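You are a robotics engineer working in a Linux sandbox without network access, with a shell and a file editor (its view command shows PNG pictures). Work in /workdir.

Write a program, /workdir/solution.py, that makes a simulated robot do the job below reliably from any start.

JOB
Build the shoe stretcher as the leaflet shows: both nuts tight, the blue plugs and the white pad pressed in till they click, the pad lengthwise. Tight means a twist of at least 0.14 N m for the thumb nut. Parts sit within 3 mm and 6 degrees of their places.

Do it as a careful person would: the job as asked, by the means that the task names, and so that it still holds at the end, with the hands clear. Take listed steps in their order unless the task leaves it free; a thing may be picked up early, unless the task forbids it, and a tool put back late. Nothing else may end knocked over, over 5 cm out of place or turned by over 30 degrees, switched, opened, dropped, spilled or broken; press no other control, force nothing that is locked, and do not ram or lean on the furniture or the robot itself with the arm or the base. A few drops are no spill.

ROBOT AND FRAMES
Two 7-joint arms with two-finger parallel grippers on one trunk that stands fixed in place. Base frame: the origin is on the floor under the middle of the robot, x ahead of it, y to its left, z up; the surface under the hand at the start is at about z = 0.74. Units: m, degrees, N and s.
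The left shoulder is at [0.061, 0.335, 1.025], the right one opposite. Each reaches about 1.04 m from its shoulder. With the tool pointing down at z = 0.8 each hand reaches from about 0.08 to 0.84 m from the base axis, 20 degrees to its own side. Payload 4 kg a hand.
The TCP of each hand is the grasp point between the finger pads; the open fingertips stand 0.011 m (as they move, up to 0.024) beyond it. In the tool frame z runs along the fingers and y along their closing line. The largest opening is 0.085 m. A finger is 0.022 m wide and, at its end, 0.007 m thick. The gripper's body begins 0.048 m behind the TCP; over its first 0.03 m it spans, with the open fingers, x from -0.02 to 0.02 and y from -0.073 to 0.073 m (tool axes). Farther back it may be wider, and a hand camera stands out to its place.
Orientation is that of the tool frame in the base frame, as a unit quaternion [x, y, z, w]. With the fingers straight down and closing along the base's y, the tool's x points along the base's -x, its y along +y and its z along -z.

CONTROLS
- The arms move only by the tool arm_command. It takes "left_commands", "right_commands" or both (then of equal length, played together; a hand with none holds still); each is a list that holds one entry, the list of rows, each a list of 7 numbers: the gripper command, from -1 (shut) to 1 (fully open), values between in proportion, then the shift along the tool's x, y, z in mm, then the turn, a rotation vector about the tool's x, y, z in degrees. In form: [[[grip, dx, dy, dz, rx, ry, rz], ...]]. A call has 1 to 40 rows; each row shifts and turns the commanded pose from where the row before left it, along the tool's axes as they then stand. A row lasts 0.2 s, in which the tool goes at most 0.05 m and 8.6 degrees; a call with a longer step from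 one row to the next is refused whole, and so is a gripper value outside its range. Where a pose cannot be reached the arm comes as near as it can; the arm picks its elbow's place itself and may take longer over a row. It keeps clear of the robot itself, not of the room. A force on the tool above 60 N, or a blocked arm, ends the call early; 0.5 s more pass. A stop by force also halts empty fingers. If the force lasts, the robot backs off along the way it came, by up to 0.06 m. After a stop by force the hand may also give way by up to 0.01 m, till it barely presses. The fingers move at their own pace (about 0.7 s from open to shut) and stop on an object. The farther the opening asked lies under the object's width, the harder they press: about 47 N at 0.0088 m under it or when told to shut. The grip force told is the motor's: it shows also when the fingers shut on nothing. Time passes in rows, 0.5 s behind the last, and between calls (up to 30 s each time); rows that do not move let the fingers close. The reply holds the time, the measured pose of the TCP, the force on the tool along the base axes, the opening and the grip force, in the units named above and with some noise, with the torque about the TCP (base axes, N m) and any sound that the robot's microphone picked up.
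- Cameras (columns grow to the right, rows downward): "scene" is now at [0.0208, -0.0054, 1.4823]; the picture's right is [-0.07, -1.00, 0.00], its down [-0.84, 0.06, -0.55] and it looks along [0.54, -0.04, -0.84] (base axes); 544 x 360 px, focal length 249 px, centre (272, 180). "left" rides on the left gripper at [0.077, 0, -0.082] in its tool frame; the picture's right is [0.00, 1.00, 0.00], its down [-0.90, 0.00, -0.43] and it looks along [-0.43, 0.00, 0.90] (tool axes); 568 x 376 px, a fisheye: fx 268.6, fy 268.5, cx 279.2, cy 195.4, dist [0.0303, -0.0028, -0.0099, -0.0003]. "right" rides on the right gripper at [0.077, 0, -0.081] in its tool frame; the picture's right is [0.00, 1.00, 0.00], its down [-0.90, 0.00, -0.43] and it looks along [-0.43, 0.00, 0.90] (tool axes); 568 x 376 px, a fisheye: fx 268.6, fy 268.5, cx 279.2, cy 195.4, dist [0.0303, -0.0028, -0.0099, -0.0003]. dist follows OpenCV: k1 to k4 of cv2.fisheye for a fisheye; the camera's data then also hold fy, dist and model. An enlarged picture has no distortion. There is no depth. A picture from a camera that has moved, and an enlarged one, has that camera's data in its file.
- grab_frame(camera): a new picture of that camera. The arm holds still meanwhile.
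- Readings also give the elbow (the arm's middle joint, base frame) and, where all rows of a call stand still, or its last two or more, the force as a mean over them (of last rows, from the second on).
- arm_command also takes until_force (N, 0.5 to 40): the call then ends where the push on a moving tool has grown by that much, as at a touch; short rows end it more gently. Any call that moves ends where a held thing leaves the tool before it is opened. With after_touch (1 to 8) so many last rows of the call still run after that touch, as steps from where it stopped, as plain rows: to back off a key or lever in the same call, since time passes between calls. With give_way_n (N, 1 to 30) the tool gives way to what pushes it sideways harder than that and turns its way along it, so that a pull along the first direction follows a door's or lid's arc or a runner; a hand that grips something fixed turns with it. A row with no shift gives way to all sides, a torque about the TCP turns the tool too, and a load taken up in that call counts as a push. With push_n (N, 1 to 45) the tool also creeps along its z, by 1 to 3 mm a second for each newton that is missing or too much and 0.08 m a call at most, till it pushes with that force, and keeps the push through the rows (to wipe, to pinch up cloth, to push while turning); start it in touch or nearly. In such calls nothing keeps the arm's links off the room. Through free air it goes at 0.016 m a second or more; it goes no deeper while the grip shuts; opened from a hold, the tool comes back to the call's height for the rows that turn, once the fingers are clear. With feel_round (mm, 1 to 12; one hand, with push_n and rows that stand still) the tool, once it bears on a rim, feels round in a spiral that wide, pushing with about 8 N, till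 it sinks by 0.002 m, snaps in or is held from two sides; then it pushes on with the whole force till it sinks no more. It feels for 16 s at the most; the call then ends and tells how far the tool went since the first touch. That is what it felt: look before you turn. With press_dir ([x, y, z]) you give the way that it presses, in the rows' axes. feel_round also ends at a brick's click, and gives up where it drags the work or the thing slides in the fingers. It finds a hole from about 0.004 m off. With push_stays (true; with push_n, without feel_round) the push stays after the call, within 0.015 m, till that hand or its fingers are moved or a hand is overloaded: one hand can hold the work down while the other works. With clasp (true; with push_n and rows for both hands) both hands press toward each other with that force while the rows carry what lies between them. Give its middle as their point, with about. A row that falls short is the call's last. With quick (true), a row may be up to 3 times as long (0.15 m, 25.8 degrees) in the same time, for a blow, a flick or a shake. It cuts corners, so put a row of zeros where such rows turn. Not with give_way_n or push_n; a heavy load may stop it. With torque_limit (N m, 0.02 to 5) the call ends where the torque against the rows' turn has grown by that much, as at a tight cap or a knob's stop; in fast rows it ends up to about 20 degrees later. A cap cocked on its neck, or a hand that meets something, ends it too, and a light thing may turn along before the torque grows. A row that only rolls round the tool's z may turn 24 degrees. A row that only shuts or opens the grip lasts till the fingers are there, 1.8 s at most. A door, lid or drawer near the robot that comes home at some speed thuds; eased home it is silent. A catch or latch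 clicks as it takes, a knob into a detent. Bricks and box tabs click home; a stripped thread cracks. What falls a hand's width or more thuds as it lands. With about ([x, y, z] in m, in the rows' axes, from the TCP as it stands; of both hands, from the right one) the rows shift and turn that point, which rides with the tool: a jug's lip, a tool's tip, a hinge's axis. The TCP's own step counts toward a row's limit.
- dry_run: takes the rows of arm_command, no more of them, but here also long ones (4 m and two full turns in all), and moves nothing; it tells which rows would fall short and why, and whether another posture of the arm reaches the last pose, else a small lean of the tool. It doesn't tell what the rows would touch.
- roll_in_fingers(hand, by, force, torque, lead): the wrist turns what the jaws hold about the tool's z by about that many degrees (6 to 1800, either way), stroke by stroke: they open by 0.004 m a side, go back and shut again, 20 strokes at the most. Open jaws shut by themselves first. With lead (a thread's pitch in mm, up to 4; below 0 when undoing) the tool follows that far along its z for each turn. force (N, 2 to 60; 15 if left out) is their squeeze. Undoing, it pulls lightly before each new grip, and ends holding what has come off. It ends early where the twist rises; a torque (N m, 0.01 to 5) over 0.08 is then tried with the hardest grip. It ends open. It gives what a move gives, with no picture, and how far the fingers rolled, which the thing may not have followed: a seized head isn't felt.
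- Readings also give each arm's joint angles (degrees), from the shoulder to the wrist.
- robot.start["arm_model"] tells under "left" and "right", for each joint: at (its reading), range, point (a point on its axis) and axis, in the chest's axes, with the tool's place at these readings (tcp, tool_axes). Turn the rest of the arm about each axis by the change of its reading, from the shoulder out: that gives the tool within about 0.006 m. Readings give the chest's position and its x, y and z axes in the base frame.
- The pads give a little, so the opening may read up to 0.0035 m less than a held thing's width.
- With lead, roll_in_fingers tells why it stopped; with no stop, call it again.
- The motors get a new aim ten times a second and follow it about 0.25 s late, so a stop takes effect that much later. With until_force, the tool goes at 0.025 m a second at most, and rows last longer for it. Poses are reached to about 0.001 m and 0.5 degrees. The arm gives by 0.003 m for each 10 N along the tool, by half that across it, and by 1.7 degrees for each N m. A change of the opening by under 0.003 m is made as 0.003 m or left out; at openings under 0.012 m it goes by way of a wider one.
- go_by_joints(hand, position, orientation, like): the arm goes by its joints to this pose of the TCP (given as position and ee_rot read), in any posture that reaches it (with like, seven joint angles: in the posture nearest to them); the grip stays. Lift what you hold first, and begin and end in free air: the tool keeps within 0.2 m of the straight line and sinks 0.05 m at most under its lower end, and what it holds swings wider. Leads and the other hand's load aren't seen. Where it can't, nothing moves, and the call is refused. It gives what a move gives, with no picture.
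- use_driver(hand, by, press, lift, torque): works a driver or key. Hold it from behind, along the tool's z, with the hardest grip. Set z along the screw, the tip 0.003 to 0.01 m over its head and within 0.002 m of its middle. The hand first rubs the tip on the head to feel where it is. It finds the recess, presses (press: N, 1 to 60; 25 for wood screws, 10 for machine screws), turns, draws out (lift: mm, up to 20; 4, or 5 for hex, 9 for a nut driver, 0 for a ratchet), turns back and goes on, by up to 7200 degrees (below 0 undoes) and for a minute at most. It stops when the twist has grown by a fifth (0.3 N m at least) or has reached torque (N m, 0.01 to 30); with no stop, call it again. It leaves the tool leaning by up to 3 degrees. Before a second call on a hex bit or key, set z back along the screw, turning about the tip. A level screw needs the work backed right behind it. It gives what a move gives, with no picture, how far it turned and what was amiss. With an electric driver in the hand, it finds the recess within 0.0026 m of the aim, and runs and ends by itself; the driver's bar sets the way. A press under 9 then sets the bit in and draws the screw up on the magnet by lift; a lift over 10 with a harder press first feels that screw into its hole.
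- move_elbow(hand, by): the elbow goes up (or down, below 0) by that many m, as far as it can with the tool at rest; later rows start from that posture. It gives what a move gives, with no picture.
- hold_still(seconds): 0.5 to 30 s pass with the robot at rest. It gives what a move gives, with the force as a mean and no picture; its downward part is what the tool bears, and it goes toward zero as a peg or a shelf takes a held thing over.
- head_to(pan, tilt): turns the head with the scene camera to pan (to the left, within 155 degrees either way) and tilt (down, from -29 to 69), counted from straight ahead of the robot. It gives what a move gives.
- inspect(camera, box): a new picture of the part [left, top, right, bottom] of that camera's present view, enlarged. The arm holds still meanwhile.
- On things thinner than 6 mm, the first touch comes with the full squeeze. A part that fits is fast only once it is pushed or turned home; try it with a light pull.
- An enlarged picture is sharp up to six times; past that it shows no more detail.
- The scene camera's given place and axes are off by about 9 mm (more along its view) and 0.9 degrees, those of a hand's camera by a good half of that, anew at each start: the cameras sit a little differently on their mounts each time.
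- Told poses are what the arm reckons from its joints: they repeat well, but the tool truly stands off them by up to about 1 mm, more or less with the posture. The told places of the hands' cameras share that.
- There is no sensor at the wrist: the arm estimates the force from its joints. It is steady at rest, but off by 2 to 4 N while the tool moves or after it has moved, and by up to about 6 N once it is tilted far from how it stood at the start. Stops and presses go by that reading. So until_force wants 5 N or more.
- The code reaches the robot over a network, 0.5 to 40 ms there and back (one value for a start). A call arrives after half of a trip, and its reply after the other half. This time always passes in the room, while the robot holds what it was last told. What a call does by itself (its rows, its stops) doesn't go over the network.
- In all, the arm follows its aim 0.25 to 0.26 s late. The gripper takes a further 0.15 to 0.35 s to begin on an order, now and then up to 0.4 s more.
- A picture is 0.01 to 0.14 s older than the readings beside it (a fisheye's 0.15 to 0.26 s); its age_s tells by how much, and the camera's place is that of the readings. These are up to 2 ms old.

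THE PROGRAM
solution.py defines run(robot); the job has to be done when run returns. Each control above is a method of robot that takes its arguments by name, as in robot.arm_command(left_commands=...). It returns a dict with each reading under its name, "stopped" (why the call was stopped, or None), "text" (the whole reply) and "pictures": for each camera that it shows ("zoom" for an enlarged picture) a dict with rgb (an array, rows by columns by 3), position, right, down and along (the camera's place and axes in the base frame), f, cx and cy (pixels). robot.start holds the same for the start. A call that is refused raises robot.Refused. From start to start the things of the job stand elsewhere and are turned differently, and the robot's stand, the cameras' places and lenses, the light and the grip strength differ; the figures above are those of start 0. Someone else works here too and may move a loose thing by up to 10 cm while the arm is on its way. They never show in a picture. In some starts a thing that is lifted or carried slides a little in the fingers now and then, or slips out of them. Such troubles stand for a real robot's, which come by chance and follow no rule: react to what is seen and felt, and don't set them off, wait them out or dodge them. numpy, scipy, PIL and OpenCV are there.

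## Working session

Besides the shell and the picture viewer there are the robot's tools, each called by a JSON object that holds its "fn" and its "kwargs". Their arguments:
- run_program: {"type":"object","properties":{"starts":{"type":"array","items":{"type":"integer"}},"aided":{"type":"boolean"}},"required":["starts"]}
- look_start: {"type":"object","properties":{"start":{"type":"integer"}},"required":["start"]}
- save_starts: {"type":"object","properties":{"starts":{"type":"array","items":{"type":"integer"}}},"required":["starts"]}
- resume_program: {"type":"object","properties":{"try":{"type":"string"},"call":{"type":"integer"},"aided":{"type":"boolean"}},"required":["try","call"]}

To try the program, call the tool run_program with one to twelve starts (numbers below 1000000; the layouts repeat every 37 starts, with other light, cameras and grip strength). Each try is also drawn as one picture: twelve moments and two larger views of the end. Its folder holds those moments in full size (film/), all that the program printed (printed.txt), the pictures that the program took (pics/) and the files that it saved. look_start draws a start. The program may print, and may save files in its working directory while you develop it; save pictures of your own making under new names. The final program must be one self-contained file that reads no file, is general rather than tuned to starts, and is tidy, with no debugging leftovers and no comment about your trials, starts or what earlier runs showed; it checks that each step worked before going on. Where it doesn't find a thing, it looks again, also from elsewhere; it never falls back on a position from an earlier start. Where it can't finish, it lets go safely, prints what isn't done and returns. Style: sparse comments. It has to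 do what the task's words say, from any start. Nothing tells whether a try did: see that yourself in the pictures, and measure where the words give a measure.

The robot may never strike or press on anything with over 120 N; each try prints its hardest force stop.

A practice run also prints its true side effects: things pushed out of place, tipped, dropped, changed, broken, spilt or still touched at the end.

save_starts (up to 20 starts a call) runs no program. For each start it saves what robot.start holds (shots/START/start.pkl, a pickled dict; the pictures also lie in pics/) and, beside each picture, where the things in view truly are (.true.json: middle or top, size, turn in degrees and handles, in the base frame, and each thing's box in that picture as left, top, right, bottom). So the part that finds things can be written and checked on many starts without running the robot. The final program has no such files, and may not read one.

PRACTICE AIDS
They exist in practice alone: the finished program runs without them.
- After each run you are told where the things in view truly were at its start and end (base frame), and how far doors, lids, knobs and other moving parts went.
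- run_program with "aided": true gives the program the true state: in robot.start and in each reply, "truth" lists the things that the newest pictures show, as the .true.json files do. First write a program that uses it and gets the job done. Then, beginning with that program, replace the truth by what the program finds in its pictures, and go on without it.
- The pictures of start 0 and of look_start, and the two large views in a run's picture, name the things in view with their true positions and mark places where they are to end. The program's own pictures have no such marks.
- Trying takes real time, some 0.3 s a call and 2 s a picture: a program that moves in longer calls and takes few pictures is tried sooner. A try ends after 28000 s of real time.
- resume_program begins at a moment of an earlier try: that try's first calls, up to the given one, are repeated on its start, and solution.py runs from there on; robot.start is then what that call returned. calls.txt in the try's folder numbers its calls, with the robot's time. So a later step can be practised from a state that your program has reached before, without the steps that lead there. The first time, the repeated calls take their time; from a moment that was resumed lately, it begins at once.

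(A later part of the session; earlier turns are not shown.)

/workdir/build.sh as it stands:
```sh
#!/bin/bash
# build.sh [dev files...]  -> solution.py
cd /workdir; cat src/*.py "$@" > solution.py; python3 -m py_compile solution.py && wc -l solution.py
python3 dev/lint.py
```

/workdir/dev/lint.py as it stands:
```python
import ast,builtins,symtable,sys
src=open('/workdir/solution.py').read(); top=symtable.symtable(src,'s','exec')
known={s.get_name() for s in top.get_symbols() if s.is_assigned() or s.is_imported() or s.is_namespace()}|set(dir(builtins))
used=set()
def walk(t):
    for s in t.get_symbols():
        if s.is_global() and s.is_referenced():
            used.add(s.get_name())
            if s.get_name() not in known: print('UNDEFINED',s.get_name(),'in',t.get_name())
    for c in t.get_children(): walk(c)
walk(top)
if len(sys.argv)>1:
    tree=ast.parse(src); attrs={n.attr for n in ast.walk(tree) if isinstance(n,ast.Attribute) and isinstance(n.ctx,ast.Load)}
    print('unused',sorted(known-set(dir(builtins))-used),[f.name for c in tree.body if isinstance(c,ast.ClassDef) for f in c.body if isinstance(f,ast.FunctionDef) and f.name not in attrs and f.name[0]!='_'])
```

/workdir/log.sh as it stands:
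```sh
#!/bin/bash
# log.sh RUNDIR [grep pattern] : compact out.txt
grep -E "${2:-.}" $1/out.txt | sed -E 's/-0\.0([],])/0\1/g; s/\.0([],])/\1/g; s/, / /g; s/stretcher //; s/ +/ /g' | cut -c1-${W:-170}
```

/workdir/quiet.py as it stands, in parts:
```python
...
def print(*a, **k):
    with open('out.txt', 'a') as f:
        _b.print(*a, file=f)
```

View /workdir/runs/059_start36/film.png

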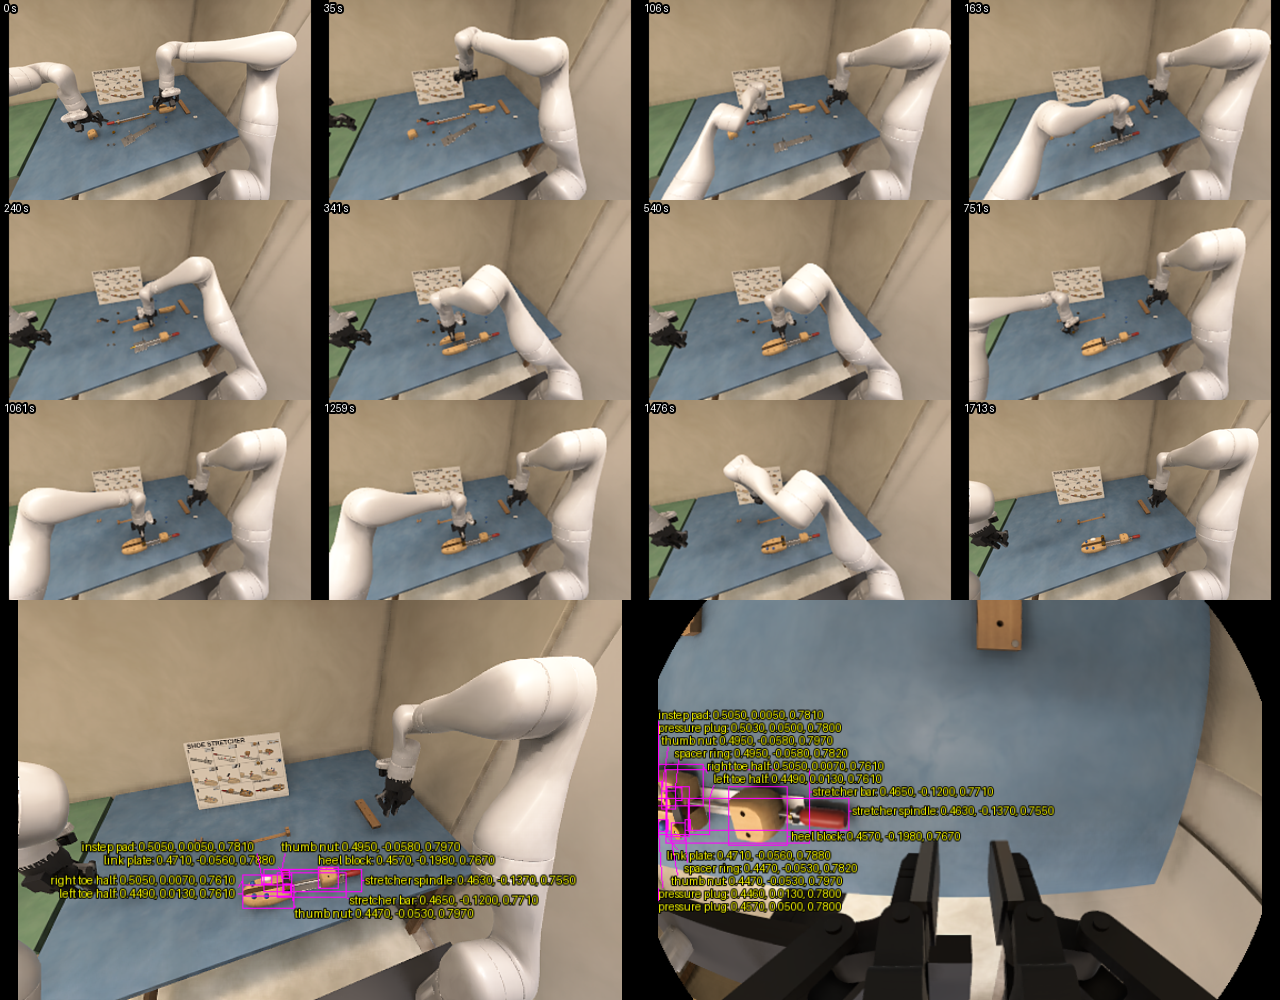

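```bash
cd /workdir; grep -vE "(arm_command|inspect)$" runs/059_start36/calls.txt | cut -c1-200 | head -40; awk '{if (NR>1 && $2-p>14) printf "%s:%s(+%.0f) ", $1,$2,$2-p; p=$2}' runs/059_start36/calls.txt; echo; ls runs/059_start36/pics | wc -l; ls runs/059_start36/pics | head -5; cat dev/raw.py; cat dev/rec.py | head -70
```

```text
352 814.7 s roll_in_fingers
354 877.4 s roll_in_fingers
356 953.4 s roll_in_fingers
364 981.9 s roll_in_fingers
365 994.3 s roll_in_fingers
409 1120.4 s roll_in_fingers
411 1183.2 s roll_in_fingers
413 1259.2 s roll_in_fingers
421 1284.7 s roll_in_fingers
31:69.9(+30) 352:814.7(+45) 354:877.4(+62) 356:953.4(+75) 364:981.9(+15) 409:1120.4(+45) 411:1183.2(+62) 413:1259.2(+75) 517:1491.7(+16) 539:1541.3(+17) 
262
000_left.json
000_left.png
000_right.json
000_right.png
000_scene.json
"""raw.py RUN first last [step] : sheet of a run's zoom pictures by file number"""
import sys,glob,os,cv2,numpy as np
S=int(os.environ.get('S',270)); d=sys.argv[1]; a,b=map(int,sys.argv[2:4]); st=int(sys.argv[4]) if len(sys.argv)>4 else 1
fs=sorted(glob.glob(d+'/pics/*zoom.png'),key=lambda f:int(os.path.basename(f).split('_')[0]))
ims=[]
for k,f in list(enumerate(fs,1))[a-1:b:st]:
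    im=cv2.resize(cv2.imread(f),(S,S),interpolation=cv2.INTER_AREA); cv2.putText(im,f"{k} c{os.path.basename(f).split('_')[0]}",(3,14),0,.5,(0,255,255),1); ims.append(im)
n=1650//S
while len(ims)%n: ims.append(ims[0]*0)
cv2.imwrite(os.environ.get('O','/workdir/v/a.png'),np.vstack([np.hstack(ims[i:i+n]) for i in range(0,len(ims),n)])); print(len(fs))

import pickle as _pk, builtins as _b
np.set_printoptions(precision=2, suppress=True, linewidth=200)
def dbg(*a):
    with open('out.txt', 'a') as f:
        _b.print(*a, file=f)
_N = [0]
_shoot = Hand.shoot
def _rec_shoot(self, target, radius):
    v = _shoot(self, target, radius)
    _N[0] += 1; v.n = _N[0]
    with open('views.pkl', 'ab') as f:
        _pk.dump(dict(n=v.n, hand=self.name, f=v.f, cx=v.centre[0] + .5, cy=v.centre[1] + .5, camera=v.camera, tool=v.tool, width=v.width, target=np.array(target), radius=radius, mount=self.mount, q=self.reading('joint angles'), truth=_TRUTH[0]), f)
    return v
Hand.shoot = _rec_shoot
def delta(A,B,p=None):
    p=A[:3,3] if p is None else p
    D=B@inv(A); return np.concatenate([apply(D,p)-p,rotvec(D)]).round(1).tolist()
def sounds(h):
    return [l for l in h.reply['text'].split('\n') if not l.startswith(('left_','right_','chest','head','clock','left joints','right joints','stopped in'))]
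import time as _time
_TRUTH=[None]; _T0=_time.time(); _CALLS=[0]
class Counted:
    def __init__(s,r): s.r=r
    def __getattr__(s,n):
        a=getattr(s.r,n)
        if n in ('start','Refused'): return a
        def f(**k):
            _CALLS[0]+=1; r=a(**k); _TRUTH[0]=r.get('truth'); return r
        return f
SHAPES={s.name:s for s in (*KIT,*FIXTURES)}
def checkpoint(b,tag):
    th=b.world.things
    st=dict(calls=_CALLS[0],things=[(t.shape.name,t.pose,t.seat) for t in th],fast=[t.fast for t in th],poses=[(h.pose,h.width,h.reading('joint angles')) for h in b.hands],table=b.world.table.points[b.world.table.vertices],
            hands=[dict(opening=h.opening,hold=h.hold,mount=h.mount,told_mount=h.told_mount,lens=h.lens,load=th.index(h.load) if h.load else None) for h in b.hands])
    _pk.dump(st,open(f'ck_{tag}.pkl','wb')); str(tag)[0]=='t' or dbg('== checkpoint',tag,'call',_CALLS[0],f'{_time.time()-_T0:.0f}s')
def restore(robot,blob):
    import base64
    st=_pk.loads(base64.b64decode(blob)); _CALLS[0]=st['calls']
    init=Hand.__init__
    def lite(h,robot,name): h.robot,h.name,h.reply,h.home=robot,name,robot.start,pointing_down([520, 440 * SIDE[name], TABLE + 210], 0); h.clearing=[500, 200 * SIDE[name], TABLE + 230]
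    Hand.__init__=lite; b=Builder(robot); Hand.__init__=init
    for n,p,s in st['things']:
        t=Thing(SHAPES[n],p); t.seat=s if s is None else next((q.seat for q in STEPS if np.allclose(q.seat,s)),s); b.world.things.append(t)
    for t,f in zip(b.world.things,st.get('fast',[])): t.fast=f
    b.world.table=ConvexHull(st['table'])
    for h,d in zip(b.hands,st['hands']):
        h.__dict__.update(d); h.load=None if d['load'] is None else b.world.things[d['load']]
    return b
def side_view(b,L,p,yaws):
    ob=Obstacles(b.world,[],[hand_cloud(b.other(L).pose,60)])
    opts=[(strain(L.name,T)+abs(s-65)/6+d/200,T) for y in yaws for s in (45,55,65,72) for d in (220,280,340) for T in [camera_over(L,p,d,y,s)]]
    best=cheapest(opts,lambda o:0 if ob.clearance(L,o[1],OPEN)>20 else np.inf)
    if best:
        try: b.travel(L,best[1],alone=False); return True
        except Trouble as e: dbg(e)
def state(b,hand,T,*a):
    B=b.bar.pose[:3,:3]
    dbg(*a,(B.T@(hand.pose-T)[:3,3]).round(1),(B.T@rotvec(hand.pose@inv(T))).round(1),(B.T@hand.reading('force')).round(1),'STOP' if hand.reply['stopped'] else '')
def heard(h,control):
    if h.reply['stopped'] and not any(k in h.reply['stopped'] for k in ('touch','twist','asked')): dbg('   >> STOP',h.name,_CALLS[0],h.reply['stopped'])
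    for s in sounds(h):
        if 'heard' in s or 'left the' in s or 'leant' in s: dbg('   >>',h.name,control,s,h.pose[:3,3].round(),h.reply.get('clock'))
Hand.snapped=Hand.stuck=Hand.withdrawn=False; Hand.load_width=4; Hand.bias=np.zeros(2)
```

{"fn": "run_program", "kwargs": {"starts": [139,140,141,114,117,128,124,130]}}

```text
start 139: the program ran to its end; ended at 1352 s after 443 calls; force stops 0; side effects: none; picture: runs/060_start139/film.png
truly, at the start (base frame, m): stretcher bar middle [0.803, 0.086, 0.771], turned -91.0 degrees; stretcher spindle middle [0.616, -0.05, 0.76], turned -90.0 degrees; left toe half middle [0.664, -0.356, 0.757], turned -86.0 degrees; right toe half middle [0.578, -0.375, 0.757], turned -71.0 degrees; heel block middle [0.371, 0.173, 0.763], turned 7.0 degrees; link plate middle [0.7, 0.067, 0.742], turned -31.0 degrees; spacer ring middle [0.498, 0.386, 0.744], turned -81.0 degrees; spacer ring middle [0.561, -0.053, 0.744], turned -20.0 degrees; thumb nut middle [0.438, 0.042, 0.746], turned -59.0 degrees; thumb nut middle [0.716, 0.276, 0.746], turned -118.0 degrees; pressure plug middle [0.655, -0.485, 0.748], turned 134.0 degrees; pressure plug middle [0.498, -0.531, 0.748], turned 46.0 degrees; pressure plug middle [0.552, -0.108, 0.748], turned -102.0 degrees; instep pad middle [0.718, -0.188, 0.752], turned -40.0 degrees
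truly, at the end (base frame, m): stretcher bar middle [0.361, -0.107, 0.771], turned -93.0 degrees; stretcher spindle middle [0.362, -0.093, 0.755], turned -93.0 degrees; left toe half middle [0.381, -0.239, 0.761], turned -93.0 degrees; right toe half middle [0.325, -0.236, 0.761], turned -94.0 degrees; heel block middle [0.366, -0.028, 0.767], turned -92.0 degrees; link plate middle [0.358, -0.171, 0.788], turned 87.0 degrees; spacer ring middle [0.381, -0.173, 0.782], turned 137.0 degrees; spacer ring middle [0.333, -0.17, 0.782], turned -145.0 degrees; thumb nut middle [0.333, -0.17, 0.797], turned 119.0 degrees; thumb nut middle [0.381, -0.173, 0.797], turned 81.0 degrees; pressure plug middle [0.373, -0.277, 0.78], turned 101.0 degrees; pressure plug middle [0.329, -0.278, 0.78], turned 0.0 degrees; pressure plug middle [0.383, -0.239, 0.78], turned 86.0 degrees; instep pad middle [0.326, -0.234, 0.781], turned -94.0 degrees
The shoe stretcher is built.

start 140: the program ran to its end; ended at 1460 s after 490 calls; force stops 0; side effects: none; picture: runs/060_start140/film.png
truly, at the start (base frame, m): stretcher bar middle [0.819, -0.078, 0.771], turned 95.0 degrees; stretcher spindle middle [0.616, 0.15, 0.76], turned -90.0 degrees; left toe half middle [0.712, -0.063, 0.757], turned -84.0 degrees; right toe half middle [0.61, -0.16, 0.757], turned -85.0 degrees; heel block middle [0.677, 0.538, 0.763], turned 178.0 degrees; link plate middle [0.594, 0.447, 0.742], turned -24.0 degrees; spacer ring middle [0.706, 0.274, 0.744], turned 21.0 degrees; spacer ring middle [0.708, 0.34, 0.744], turned 102.0 degrees; thumb nut middle [0.744, 0.182, 0.746], turned -152.0 degrees; thumb nut middle [0.664, 0.241, 0.746], turned 39.0 degrees; pressure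 plug middle [0.587, -0.292, 0.748], turned -36.0 degrees; pressure plug middle [0.46, -0.157, 0.748], turned 138.0 degrees; pressure plug middle [0.49, 0.018, 0.748], turned 62.0 degrees; instep pad middle [0.522, -0.112, 0.752], turned 15.0 degrees
truly, at the end (base frame, m): stretcher bar middle [0.363, -0.044, 0.771], turned 89.0 degrees; stretcher spindle middle [0.363, -0.058, 0.755], turned 89.0 degrees; left toe half middle [0.337, 0.087, 0.761], turned 89.0 degrees; right toe half middle [0.392, 0.087, 0.761], turned 89.0 degrees; heel block middle [0.362, -0.122, 0.767], turned 91.0 degrees; link plate middle [0.363, 0.021, 0.788], turned -91.0 degrees; spacer ring middle [0.34, 0.022, 0.782], turned 67.0 degrees; spacer ring middle [0.387, 0.021, 0.782], turned 131.0 degrees; thumb nut middle [0.387, 0.021, 0.797], turned 83.0 degrees; thumb nut middle [0.339, 0.022, 0.797], turned 51.0 degrees; pressure plug middle [0.386, 0.129, 0.78], turned 6.0 degrees; pressure plug middle [0.335, 0.087, 0.78], turned -173.0 degrees; pressure plug middle [0.343, 0.125, 0.78], turned -78.0 degrees; instep pad middle [0.391, 0.085, 0.781], turned 89.0 degrees
The shoe stretcher is built.

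start 141: the program ran to its end; ended at 1739 s after 607 calls; force stops 0; side effects: none; picture: runs/060_start141/film.png
truly, at the start (base frame, m): stretcher bar middle [0.394, 0.128, 0.771], turned -162.0 degrees; stretcher spindle middle [0.616, 0.101, 0.76], turned -90.0 degrees; left toe half middle [0.689, -0.173, 0.757], turned -79.0 degrees; right toe half middle [0.581, -0.191, 0.757], turned -60.0 degrees; heel block middle [0.795, 0.36, 0.763], turned -97.0 degrees; link plate middle [0.677, 0.258, 0.742], turned -2.0 degrees; spacer ring middle [0.606, 0.474, 0.744], turned -140.0 degrees; spacer ring middle [0.463, 0.379, 0.744], turned 175.0 degrees; thumb nut middle [0.459, 0.327, 0.746], turned 37.0 degrees; thumb nut middle [0.577, 0.595, 0.746], turned -18.0 degrees; pressure plug middle [0.75, -0.327, 0.748], turned -110.0 degrees; pressure plug middle [0.668, -0.454, 0.748], turned 141.0 degrees; pressure plug middle [0.568, -0.443, 0.748], turned -77.0 degrees; instep pad middle [0.409, -0.218, 0.752], turned 90.0 degrees
truly, at the end (base frame, m): stretcher bar middle [0.386, 0.099, 0.771], turned -90.0 degrees; stretcher spindle middle [0.386, 0.114, 0.755], turned -90.0 degrees; left toe half middle [0.415, -0.031, 0.761], turned -89.0 degrees; right toe half middle [0.359, -0.032, 0.761], turned -91.0 degrees; heel block middle [0.387, 0.177, 0.767], turned -90.0 degrees; link plate middle [0.387, 0.034, 0.788], turned 90.0 degrees; spacer ring middle [0.41, 0.034, 0.782], turned 80.0 degrees; spacer ring middle [0.363, 0.034, 0.782], turned 33.0 degrees; thumb nut middle [0.363, 0.034, 0.797], turned 163.0 degrees; thumb nut middle [0.411, 0.034, 0.797], turned 19.0 degrees; pressure plug middle [0.365, -0.074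, 0.78], turned -40.0 degrees; pressure plug middle [0.41, -0.07, 0.78], turned 79.0 degrees; pressure plug middle [0.417, -0.031, 0.78], turned 62.0 degrees; instep pad middle [0.359, -0.03, 0.781], turned 89.0 degrees
The shoe stretcher is built.

start 114: the program ran to its end; ended at 1365 s after 469 calls; force stops 0; side effects: none; picture: runs/060_start114/film.png
truly, at the start (base frame, m): stretcher bar middle [0.4, -0.025, 0.771], turned -66.0 degrees; stretcher spindle middle [0.616, 0.05, 0.76], turned -90.0 degrees; left toe half middle [0.612, -0.243, 0.757], turned -77.0 degrees; right toe half middle [0.53, -0.232, 0.757], turned -92.0 degrees; heel block middle [0.544, 0.404, 0.763], turned 25.0 degrees; link plate middle [0.628, 0.331, 0.742], turned -1.0 degrees; spacer ring middle [0.54, 0.158, 0.744], turned 122.0 degrees; spacer ring middle [0.551, 0.259, 0.744], turned 33.0 degrees; thumb nut middle [0.755, 0.39, 0.746], turned -64.0 degrees; thumb nut middle [0.716, 0.112, 0.746], turned 28.0 degrees; pressure plug middle [0.756, -0.133, 0.748], turned -20.0 degrees; pressure plug middle [0.473, -0.235, 0.748], turned 97.0 degrees; pressure plug middle [0.777, -0.229, 0.748], turned -120.0 degrees; instep pad middle [0.62, -0.535, 0.752], turned 105.0 degrees
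truly, at the end (base frame, m): stretcher bar middle [0.383, 0.031, 0.771], turned -91.0 degrees; stretcher spindle middle [0.384, 0.047, 0.755], turned -91.0 degrees; left toe half middle [0.41, -0.101, 0.761], turned -90.0 degrees; right toe half middle [0.353, -0.1, 0.761], turned -92.0 degrees; heel block middle [0.385, 0.109, 0.767], turned -91.0 degrees; link plate middle [0.383, -0.034, 0.788], turned 89.0 degrees; spacer ring middle [0.359, -0.034, 0.782], turned 1.0 degrees; spacer ring middle [0.406, -0.034, 0.782], turned -88.0 degrees; thumb nut middle [0.358, -0.034, 0.797], turned 42.0 degrees; thumb nut middle [0.406, -0.034, 0.797], turned 151.0 degrees; pressure plug middle [0.404, -0.139, 0.78], turned 104.0 degrees; pressure plug middle [0.412, -0.101, 0.78], turned 104.0 degrees; pressure plug middle [0.358, -0.142, 0.78], turned 99.0 degrees; instep pad middle [0.353, -0.098, 0.781], turned -92.0 degrees
The shoe stretcher is built.

start 117: the program ran to its end; ended at 1401 s after 504 calls; force stops 0; side effects: none; picture: runs/060_start117/film.png
truly, at the start (base frame, m): stretcher bar middle [0.498, -0.04, 0.771], turned -131.0 degrees; stretcher spindle middle [0.666, 0.05, 0.76], turned -90.0 degrees; left toe half middle [0.77, -0.227, 0.757], turned -55.0 degrees; right toe half middle [0.66, -0.289, 0.757], turned -83.0 degrees; heel block middle [0.739, 0.106, 0.763], turned 145.0 degrees; link plate middle [0.628, 0.302, 0.742], turned -13.0 degrees; spacer ring middle [0.553, 0.166, 0.744], turned 117.0 degrees; spacer ring middle [0.589, 0.398, 0.744], turned 97.0 degrees; thumb nut middle [0.612, 0.156, 0.746], turned 2.0 degrees; thumb nut middle [0.728, 0.23, 0.746], turned 66.0 degrees; pressure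 plug middle [0.703, -0.503, 0.748], turned -119.0 degrees; pressure plug middle [0.46, -0.199, 0.748], turned -50.0 degrees; pressure plug middle [0.569, -0.267, 0.748], turned -179.0 degrees; instep pad middle [0.582, -0.243, 0.752], turned 12.0 degrees
truly, at the end (base frame, m): stretcher bar middle [0.45, 0.106, 0.771], turned -94.0 degrees; stretcher spindle middle [0.451, 0.121, 0.755], turned -94.0 degrees; left toe half middle [0.468, -0.027, 0.761], turned -93.0 degrees; right toe half middle [0.412, -0.023, 0.761], turned -95.0 degrees; heel block middle [0.456, 0.184, 0.767], turned -95.0 degrees; link plate middle [0.446, 0.041, 0.788], turned 86.0 degrees; spacer ring middle [0.469, 0.039, 0.782], turned -7.0 degrees; spacer ring middle [0.422, 0.042, 0.782], turned -59.0 degrees; thumb nut middle [0.469, 0.039, 0.797], turned -133.0 degrees; thumb nut middle [0.421, 0.043, 0.797], turned 167.0 degrees; pressure plug middle [0.414, -0.065, 0.78], turned 34.0 degrees; pressure plug middle [0.461, -0.065, 0.78], turned 69.0 degrees; pressure plug middle [0.471, -0.027, 0.78], turned 47.0 degrees; instep pad middle [0.412, -0.021, 0.781], turned -95.0 degrees
The shoe stretcher is built.

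start 128: the program ran to its end; ended at 1234 s after 406 calls; force stops 0; side effects: none; picture: runs/060_start128/film.png
truly, at the start (base frame, m): stretcher bar middle [0.382, 0.074, 0.771], turned -59.0 degrees; stretcher spindle middle [0.616, 0.1, 0.76], turned -90.0 degrees; left toe half middle [0.705, -0.235, 0.757], turned -93.0 degrees; right toe half middle [0.616, -0.255, 0.757], turned -85.0 degrees; heel block middle [0.688, 0.554, 0.763], turned 132.0 degrees; link plate middle [0.766, 0.343, 0.742], turned -24.0 degrees; spacer ring middle [0.353, 0.439, 0.744], turned -75.0 degrees; spacer ring middle [0.699, 0.457, 0.744], turned -37.0 degrees; thumb nut middle [0.46, 0.279, 0.746], turned 31.0 degrees; thumb nut middle [0.571, 0.353, 0.746], turned -58.0 degrees; pressure plug middle [0.583, -0.432, 0.748], turned -141.0 degrees; pressure plug middle [0.359, -0.131, 0.748], turned 144.0 degrees; pressure plug middle [0.699, -0.04, 0.748], turned -162.0 degrees; instep pad middle [0.492, -0.242, 0.752], turned 81.0 degrees
truly, at the end (base frame, m): stretcher bar middle [0.393, 0.154, 0.771], turned -82.0 degrees; stretcher spindle middle [0.391, 0.169, 0.755], turned -82.0 degrees; left toe half middle [0.439, 0.028, 0.761], turned -82.0 degrees; right toe half middle [0.383, 0.021, 0.761], turned -83.0 degrees; heel block middle [0.382, 0.232, 0.767], turned -83.0 degrees; link plate middle [0.402, 0.09, 0.788], turned 98.0 degrees; spacer ring middle [0.378, 0.086, 0.782], turned 92.0 degrees; spacer ring middle [0.426, 0.093, 0.782], turned -180.0 degrees; thumb nut middle [0.426, 0.093, 0.797], turned -106.0 degrees; thumb nut middle [0.378, 0.087, 0.797], turned 142.0 degrees; pressure plug middle [0.441, 0.029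, 0.78], turned 54.0 degrees; pressure plug middle [0.439, -0.01, 0.78], turned 95.0 degrees; pressure plug middle [0.394, -0.02, 0.78], turned 55.0 degrees; instep pad middle [0.383, 0.023, 0.781], turned 97.0 degrees
The shoe stretcher is built.

start 124: the program ran to its end; ended at 1631 s after 557 calls; force stops 0; side effects: none; picture: runs/060_start124/film.png
truly, at the start (base frame, m): stretcher bar middle [0.516, 0.035, 0.771], turned 88.0 degrees; stretcher spindle middle [0.616, 0.15, 0.76], turned -90.0 degrees; left toe half middle [0.659, -0.178, 0.757], turned -102.0 degrees; right toe half middle [0.527, -0.209, 0.757], turned -126.0 degrees; heel block middle [0.813, 0.324, 0.763], turned -65.0 degrees; link plate middle [0.628, 0.444, 0.742], turned 28.0 degrees; spacer ring middle [0.748, 0.326, 0.744], turned -150.0 degrees; spacer ring middle [0.657, 0.652, 0.744], turned 169.0 degrees; thumb nut middle [0.707, 0.17, 0.746], turned -104.0 degrees; thumb nut middle [0.349, 0.217, 0.746], turned 43.0 degrees; pressure plug middle [0.733, -0.283, 0.748], turned 28.0 degrees; pressure plug middle [0.308, -0.051, 0.748], turned -100.0 degrees; pressure plug middle [0.534, -0.378, 0.748], turned -167.0 degrees; instep pad middle [0.79, -0.243, 0.752], turned -145.0 degrees
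truly, at the end (base frame, m): stretcher bar middle [0.431, -0.023, 0.771], turned 73.0 degrees; stretcher spindle middle [0.427, -0.036, 0.755], turned 73.0 degrees; left toe half middle [0.443, 0.111, 0.761], turned 73.0 degrees; right toe half middle [0.496, 0.094, 0.761], turned 72.0 degrees; heel block middle [0.409, -0.097, 0.767], turned 75.0 degrees; link plate middle [0.45, 0.04, 0.788], turned 73.0 degrees; spacer ring middle [0.473, 0.032, 0.782], turned -97.0 degrees; spacer ring middle [0.427, 0.046, 0.782], turned 72.0 degrees; thumb nut middle [0.472, 0.033, 0.797], turned 108.0 degrees; thumb nut middle [0.426, 0.047, 0.797], turned 69.0 degrees; pressure plug middle [0.503, 0.136, 0.78], turned -99.0 degrees; pressure plug middle [0.46, 0.146, 0.78], turned -131.0 degrees; pressure plug middle [0.441, 0.112, 0.78], turned -118.0 degrees; instep pad middle [0.495, 0.092, 0.781], turned -108.0 degrees
The shoe stretcher is built.

start 130: the program ran to its end; ended at 1414 s after 492 calls; force stops 0; side effects: none; picture: runs/060_start130/film.png
truly, at the start (base frame, m): stretcher bar middle [0.43, -0.01, 0.771], turned -114.0 degrees; stretcher spindle middle [0.616, 0.051, 0.76], turned -90.0 degrees; left toe half middle [0.771, -0.197, 0.757], turned -118.0 degrees; right toe half middle [0.558, -0.167, 0.757], turned -91.0 degrees; heel block middle [0.781, 0.06, 0.763], turned -20.0 degrees; link plate middle [0.576, 0.301, 0.742], turned -12.0 degrees; spacer ring middle [0.573, 0.518, 0.744], turned -35.0 degrees; spacer ring middle [0.752, 0.31, 0.744], turned 40.0 degrees; thumb nut middle [0.705, 0.095, 0.746], turned -43.0 degrees; thumb nut middle [0.697, 0.199, 0.746], turned -169.0 degrees; pressure plug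 middle [0.428, -0.35, 0.748], turned -169.0 degrees; pressure plug middle [0.52, -0.462, 0.748], turned 124.0 degrees; pressure plug middle [0.517, -0.291, 0.748], turned 156.0 degrees; instep pad middle [0.624, -0.297, 0.752], turned -62.0 degrees
truly, at the end (base frame, m): stretcher bar middle [0.419, 0.03, 0.771], turned -89.0 degrees; stretcher spindle middle [0.418, 0.046, 0.755], turned -89.0 degrees; left toe half middle [0.448, -0.101, 0.761], turned -89.0 degrees; right toe half middle [0.392, -0.102, 0.761], turned -90.0 degrees; heel block middle [0.418, 0.108, 0.767], turned -89.0 degrees; link plate middle [0.42, -0.035, 0.788], turned 90.0 degrees; spacer ring middle [0.444, -0.035, 0.782], turned -174.0 degrees; spacer ring middle [0.396, -0.035, 0.782], turned -100.0 degrees; thumb nut middle [0.395, -0.036, 0.797], turned 81.0 degrees; thumb nut middle [0.443, -0.035, 0.797], turned 30.0 degrees; pressure plug middle [0.443, -0.139, 0.78], turned 113.0 degrees; pressure plug middle [0.398, -0.144, 0.78], turned 104.0 degrees; pressure plug middle [0.451, -0.101, 0.78], turned 97.0 degrees; instep pad middle [0.392, -0.1, 0.781], turned -90.0 degrees
The shoe stretcher is built.
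```

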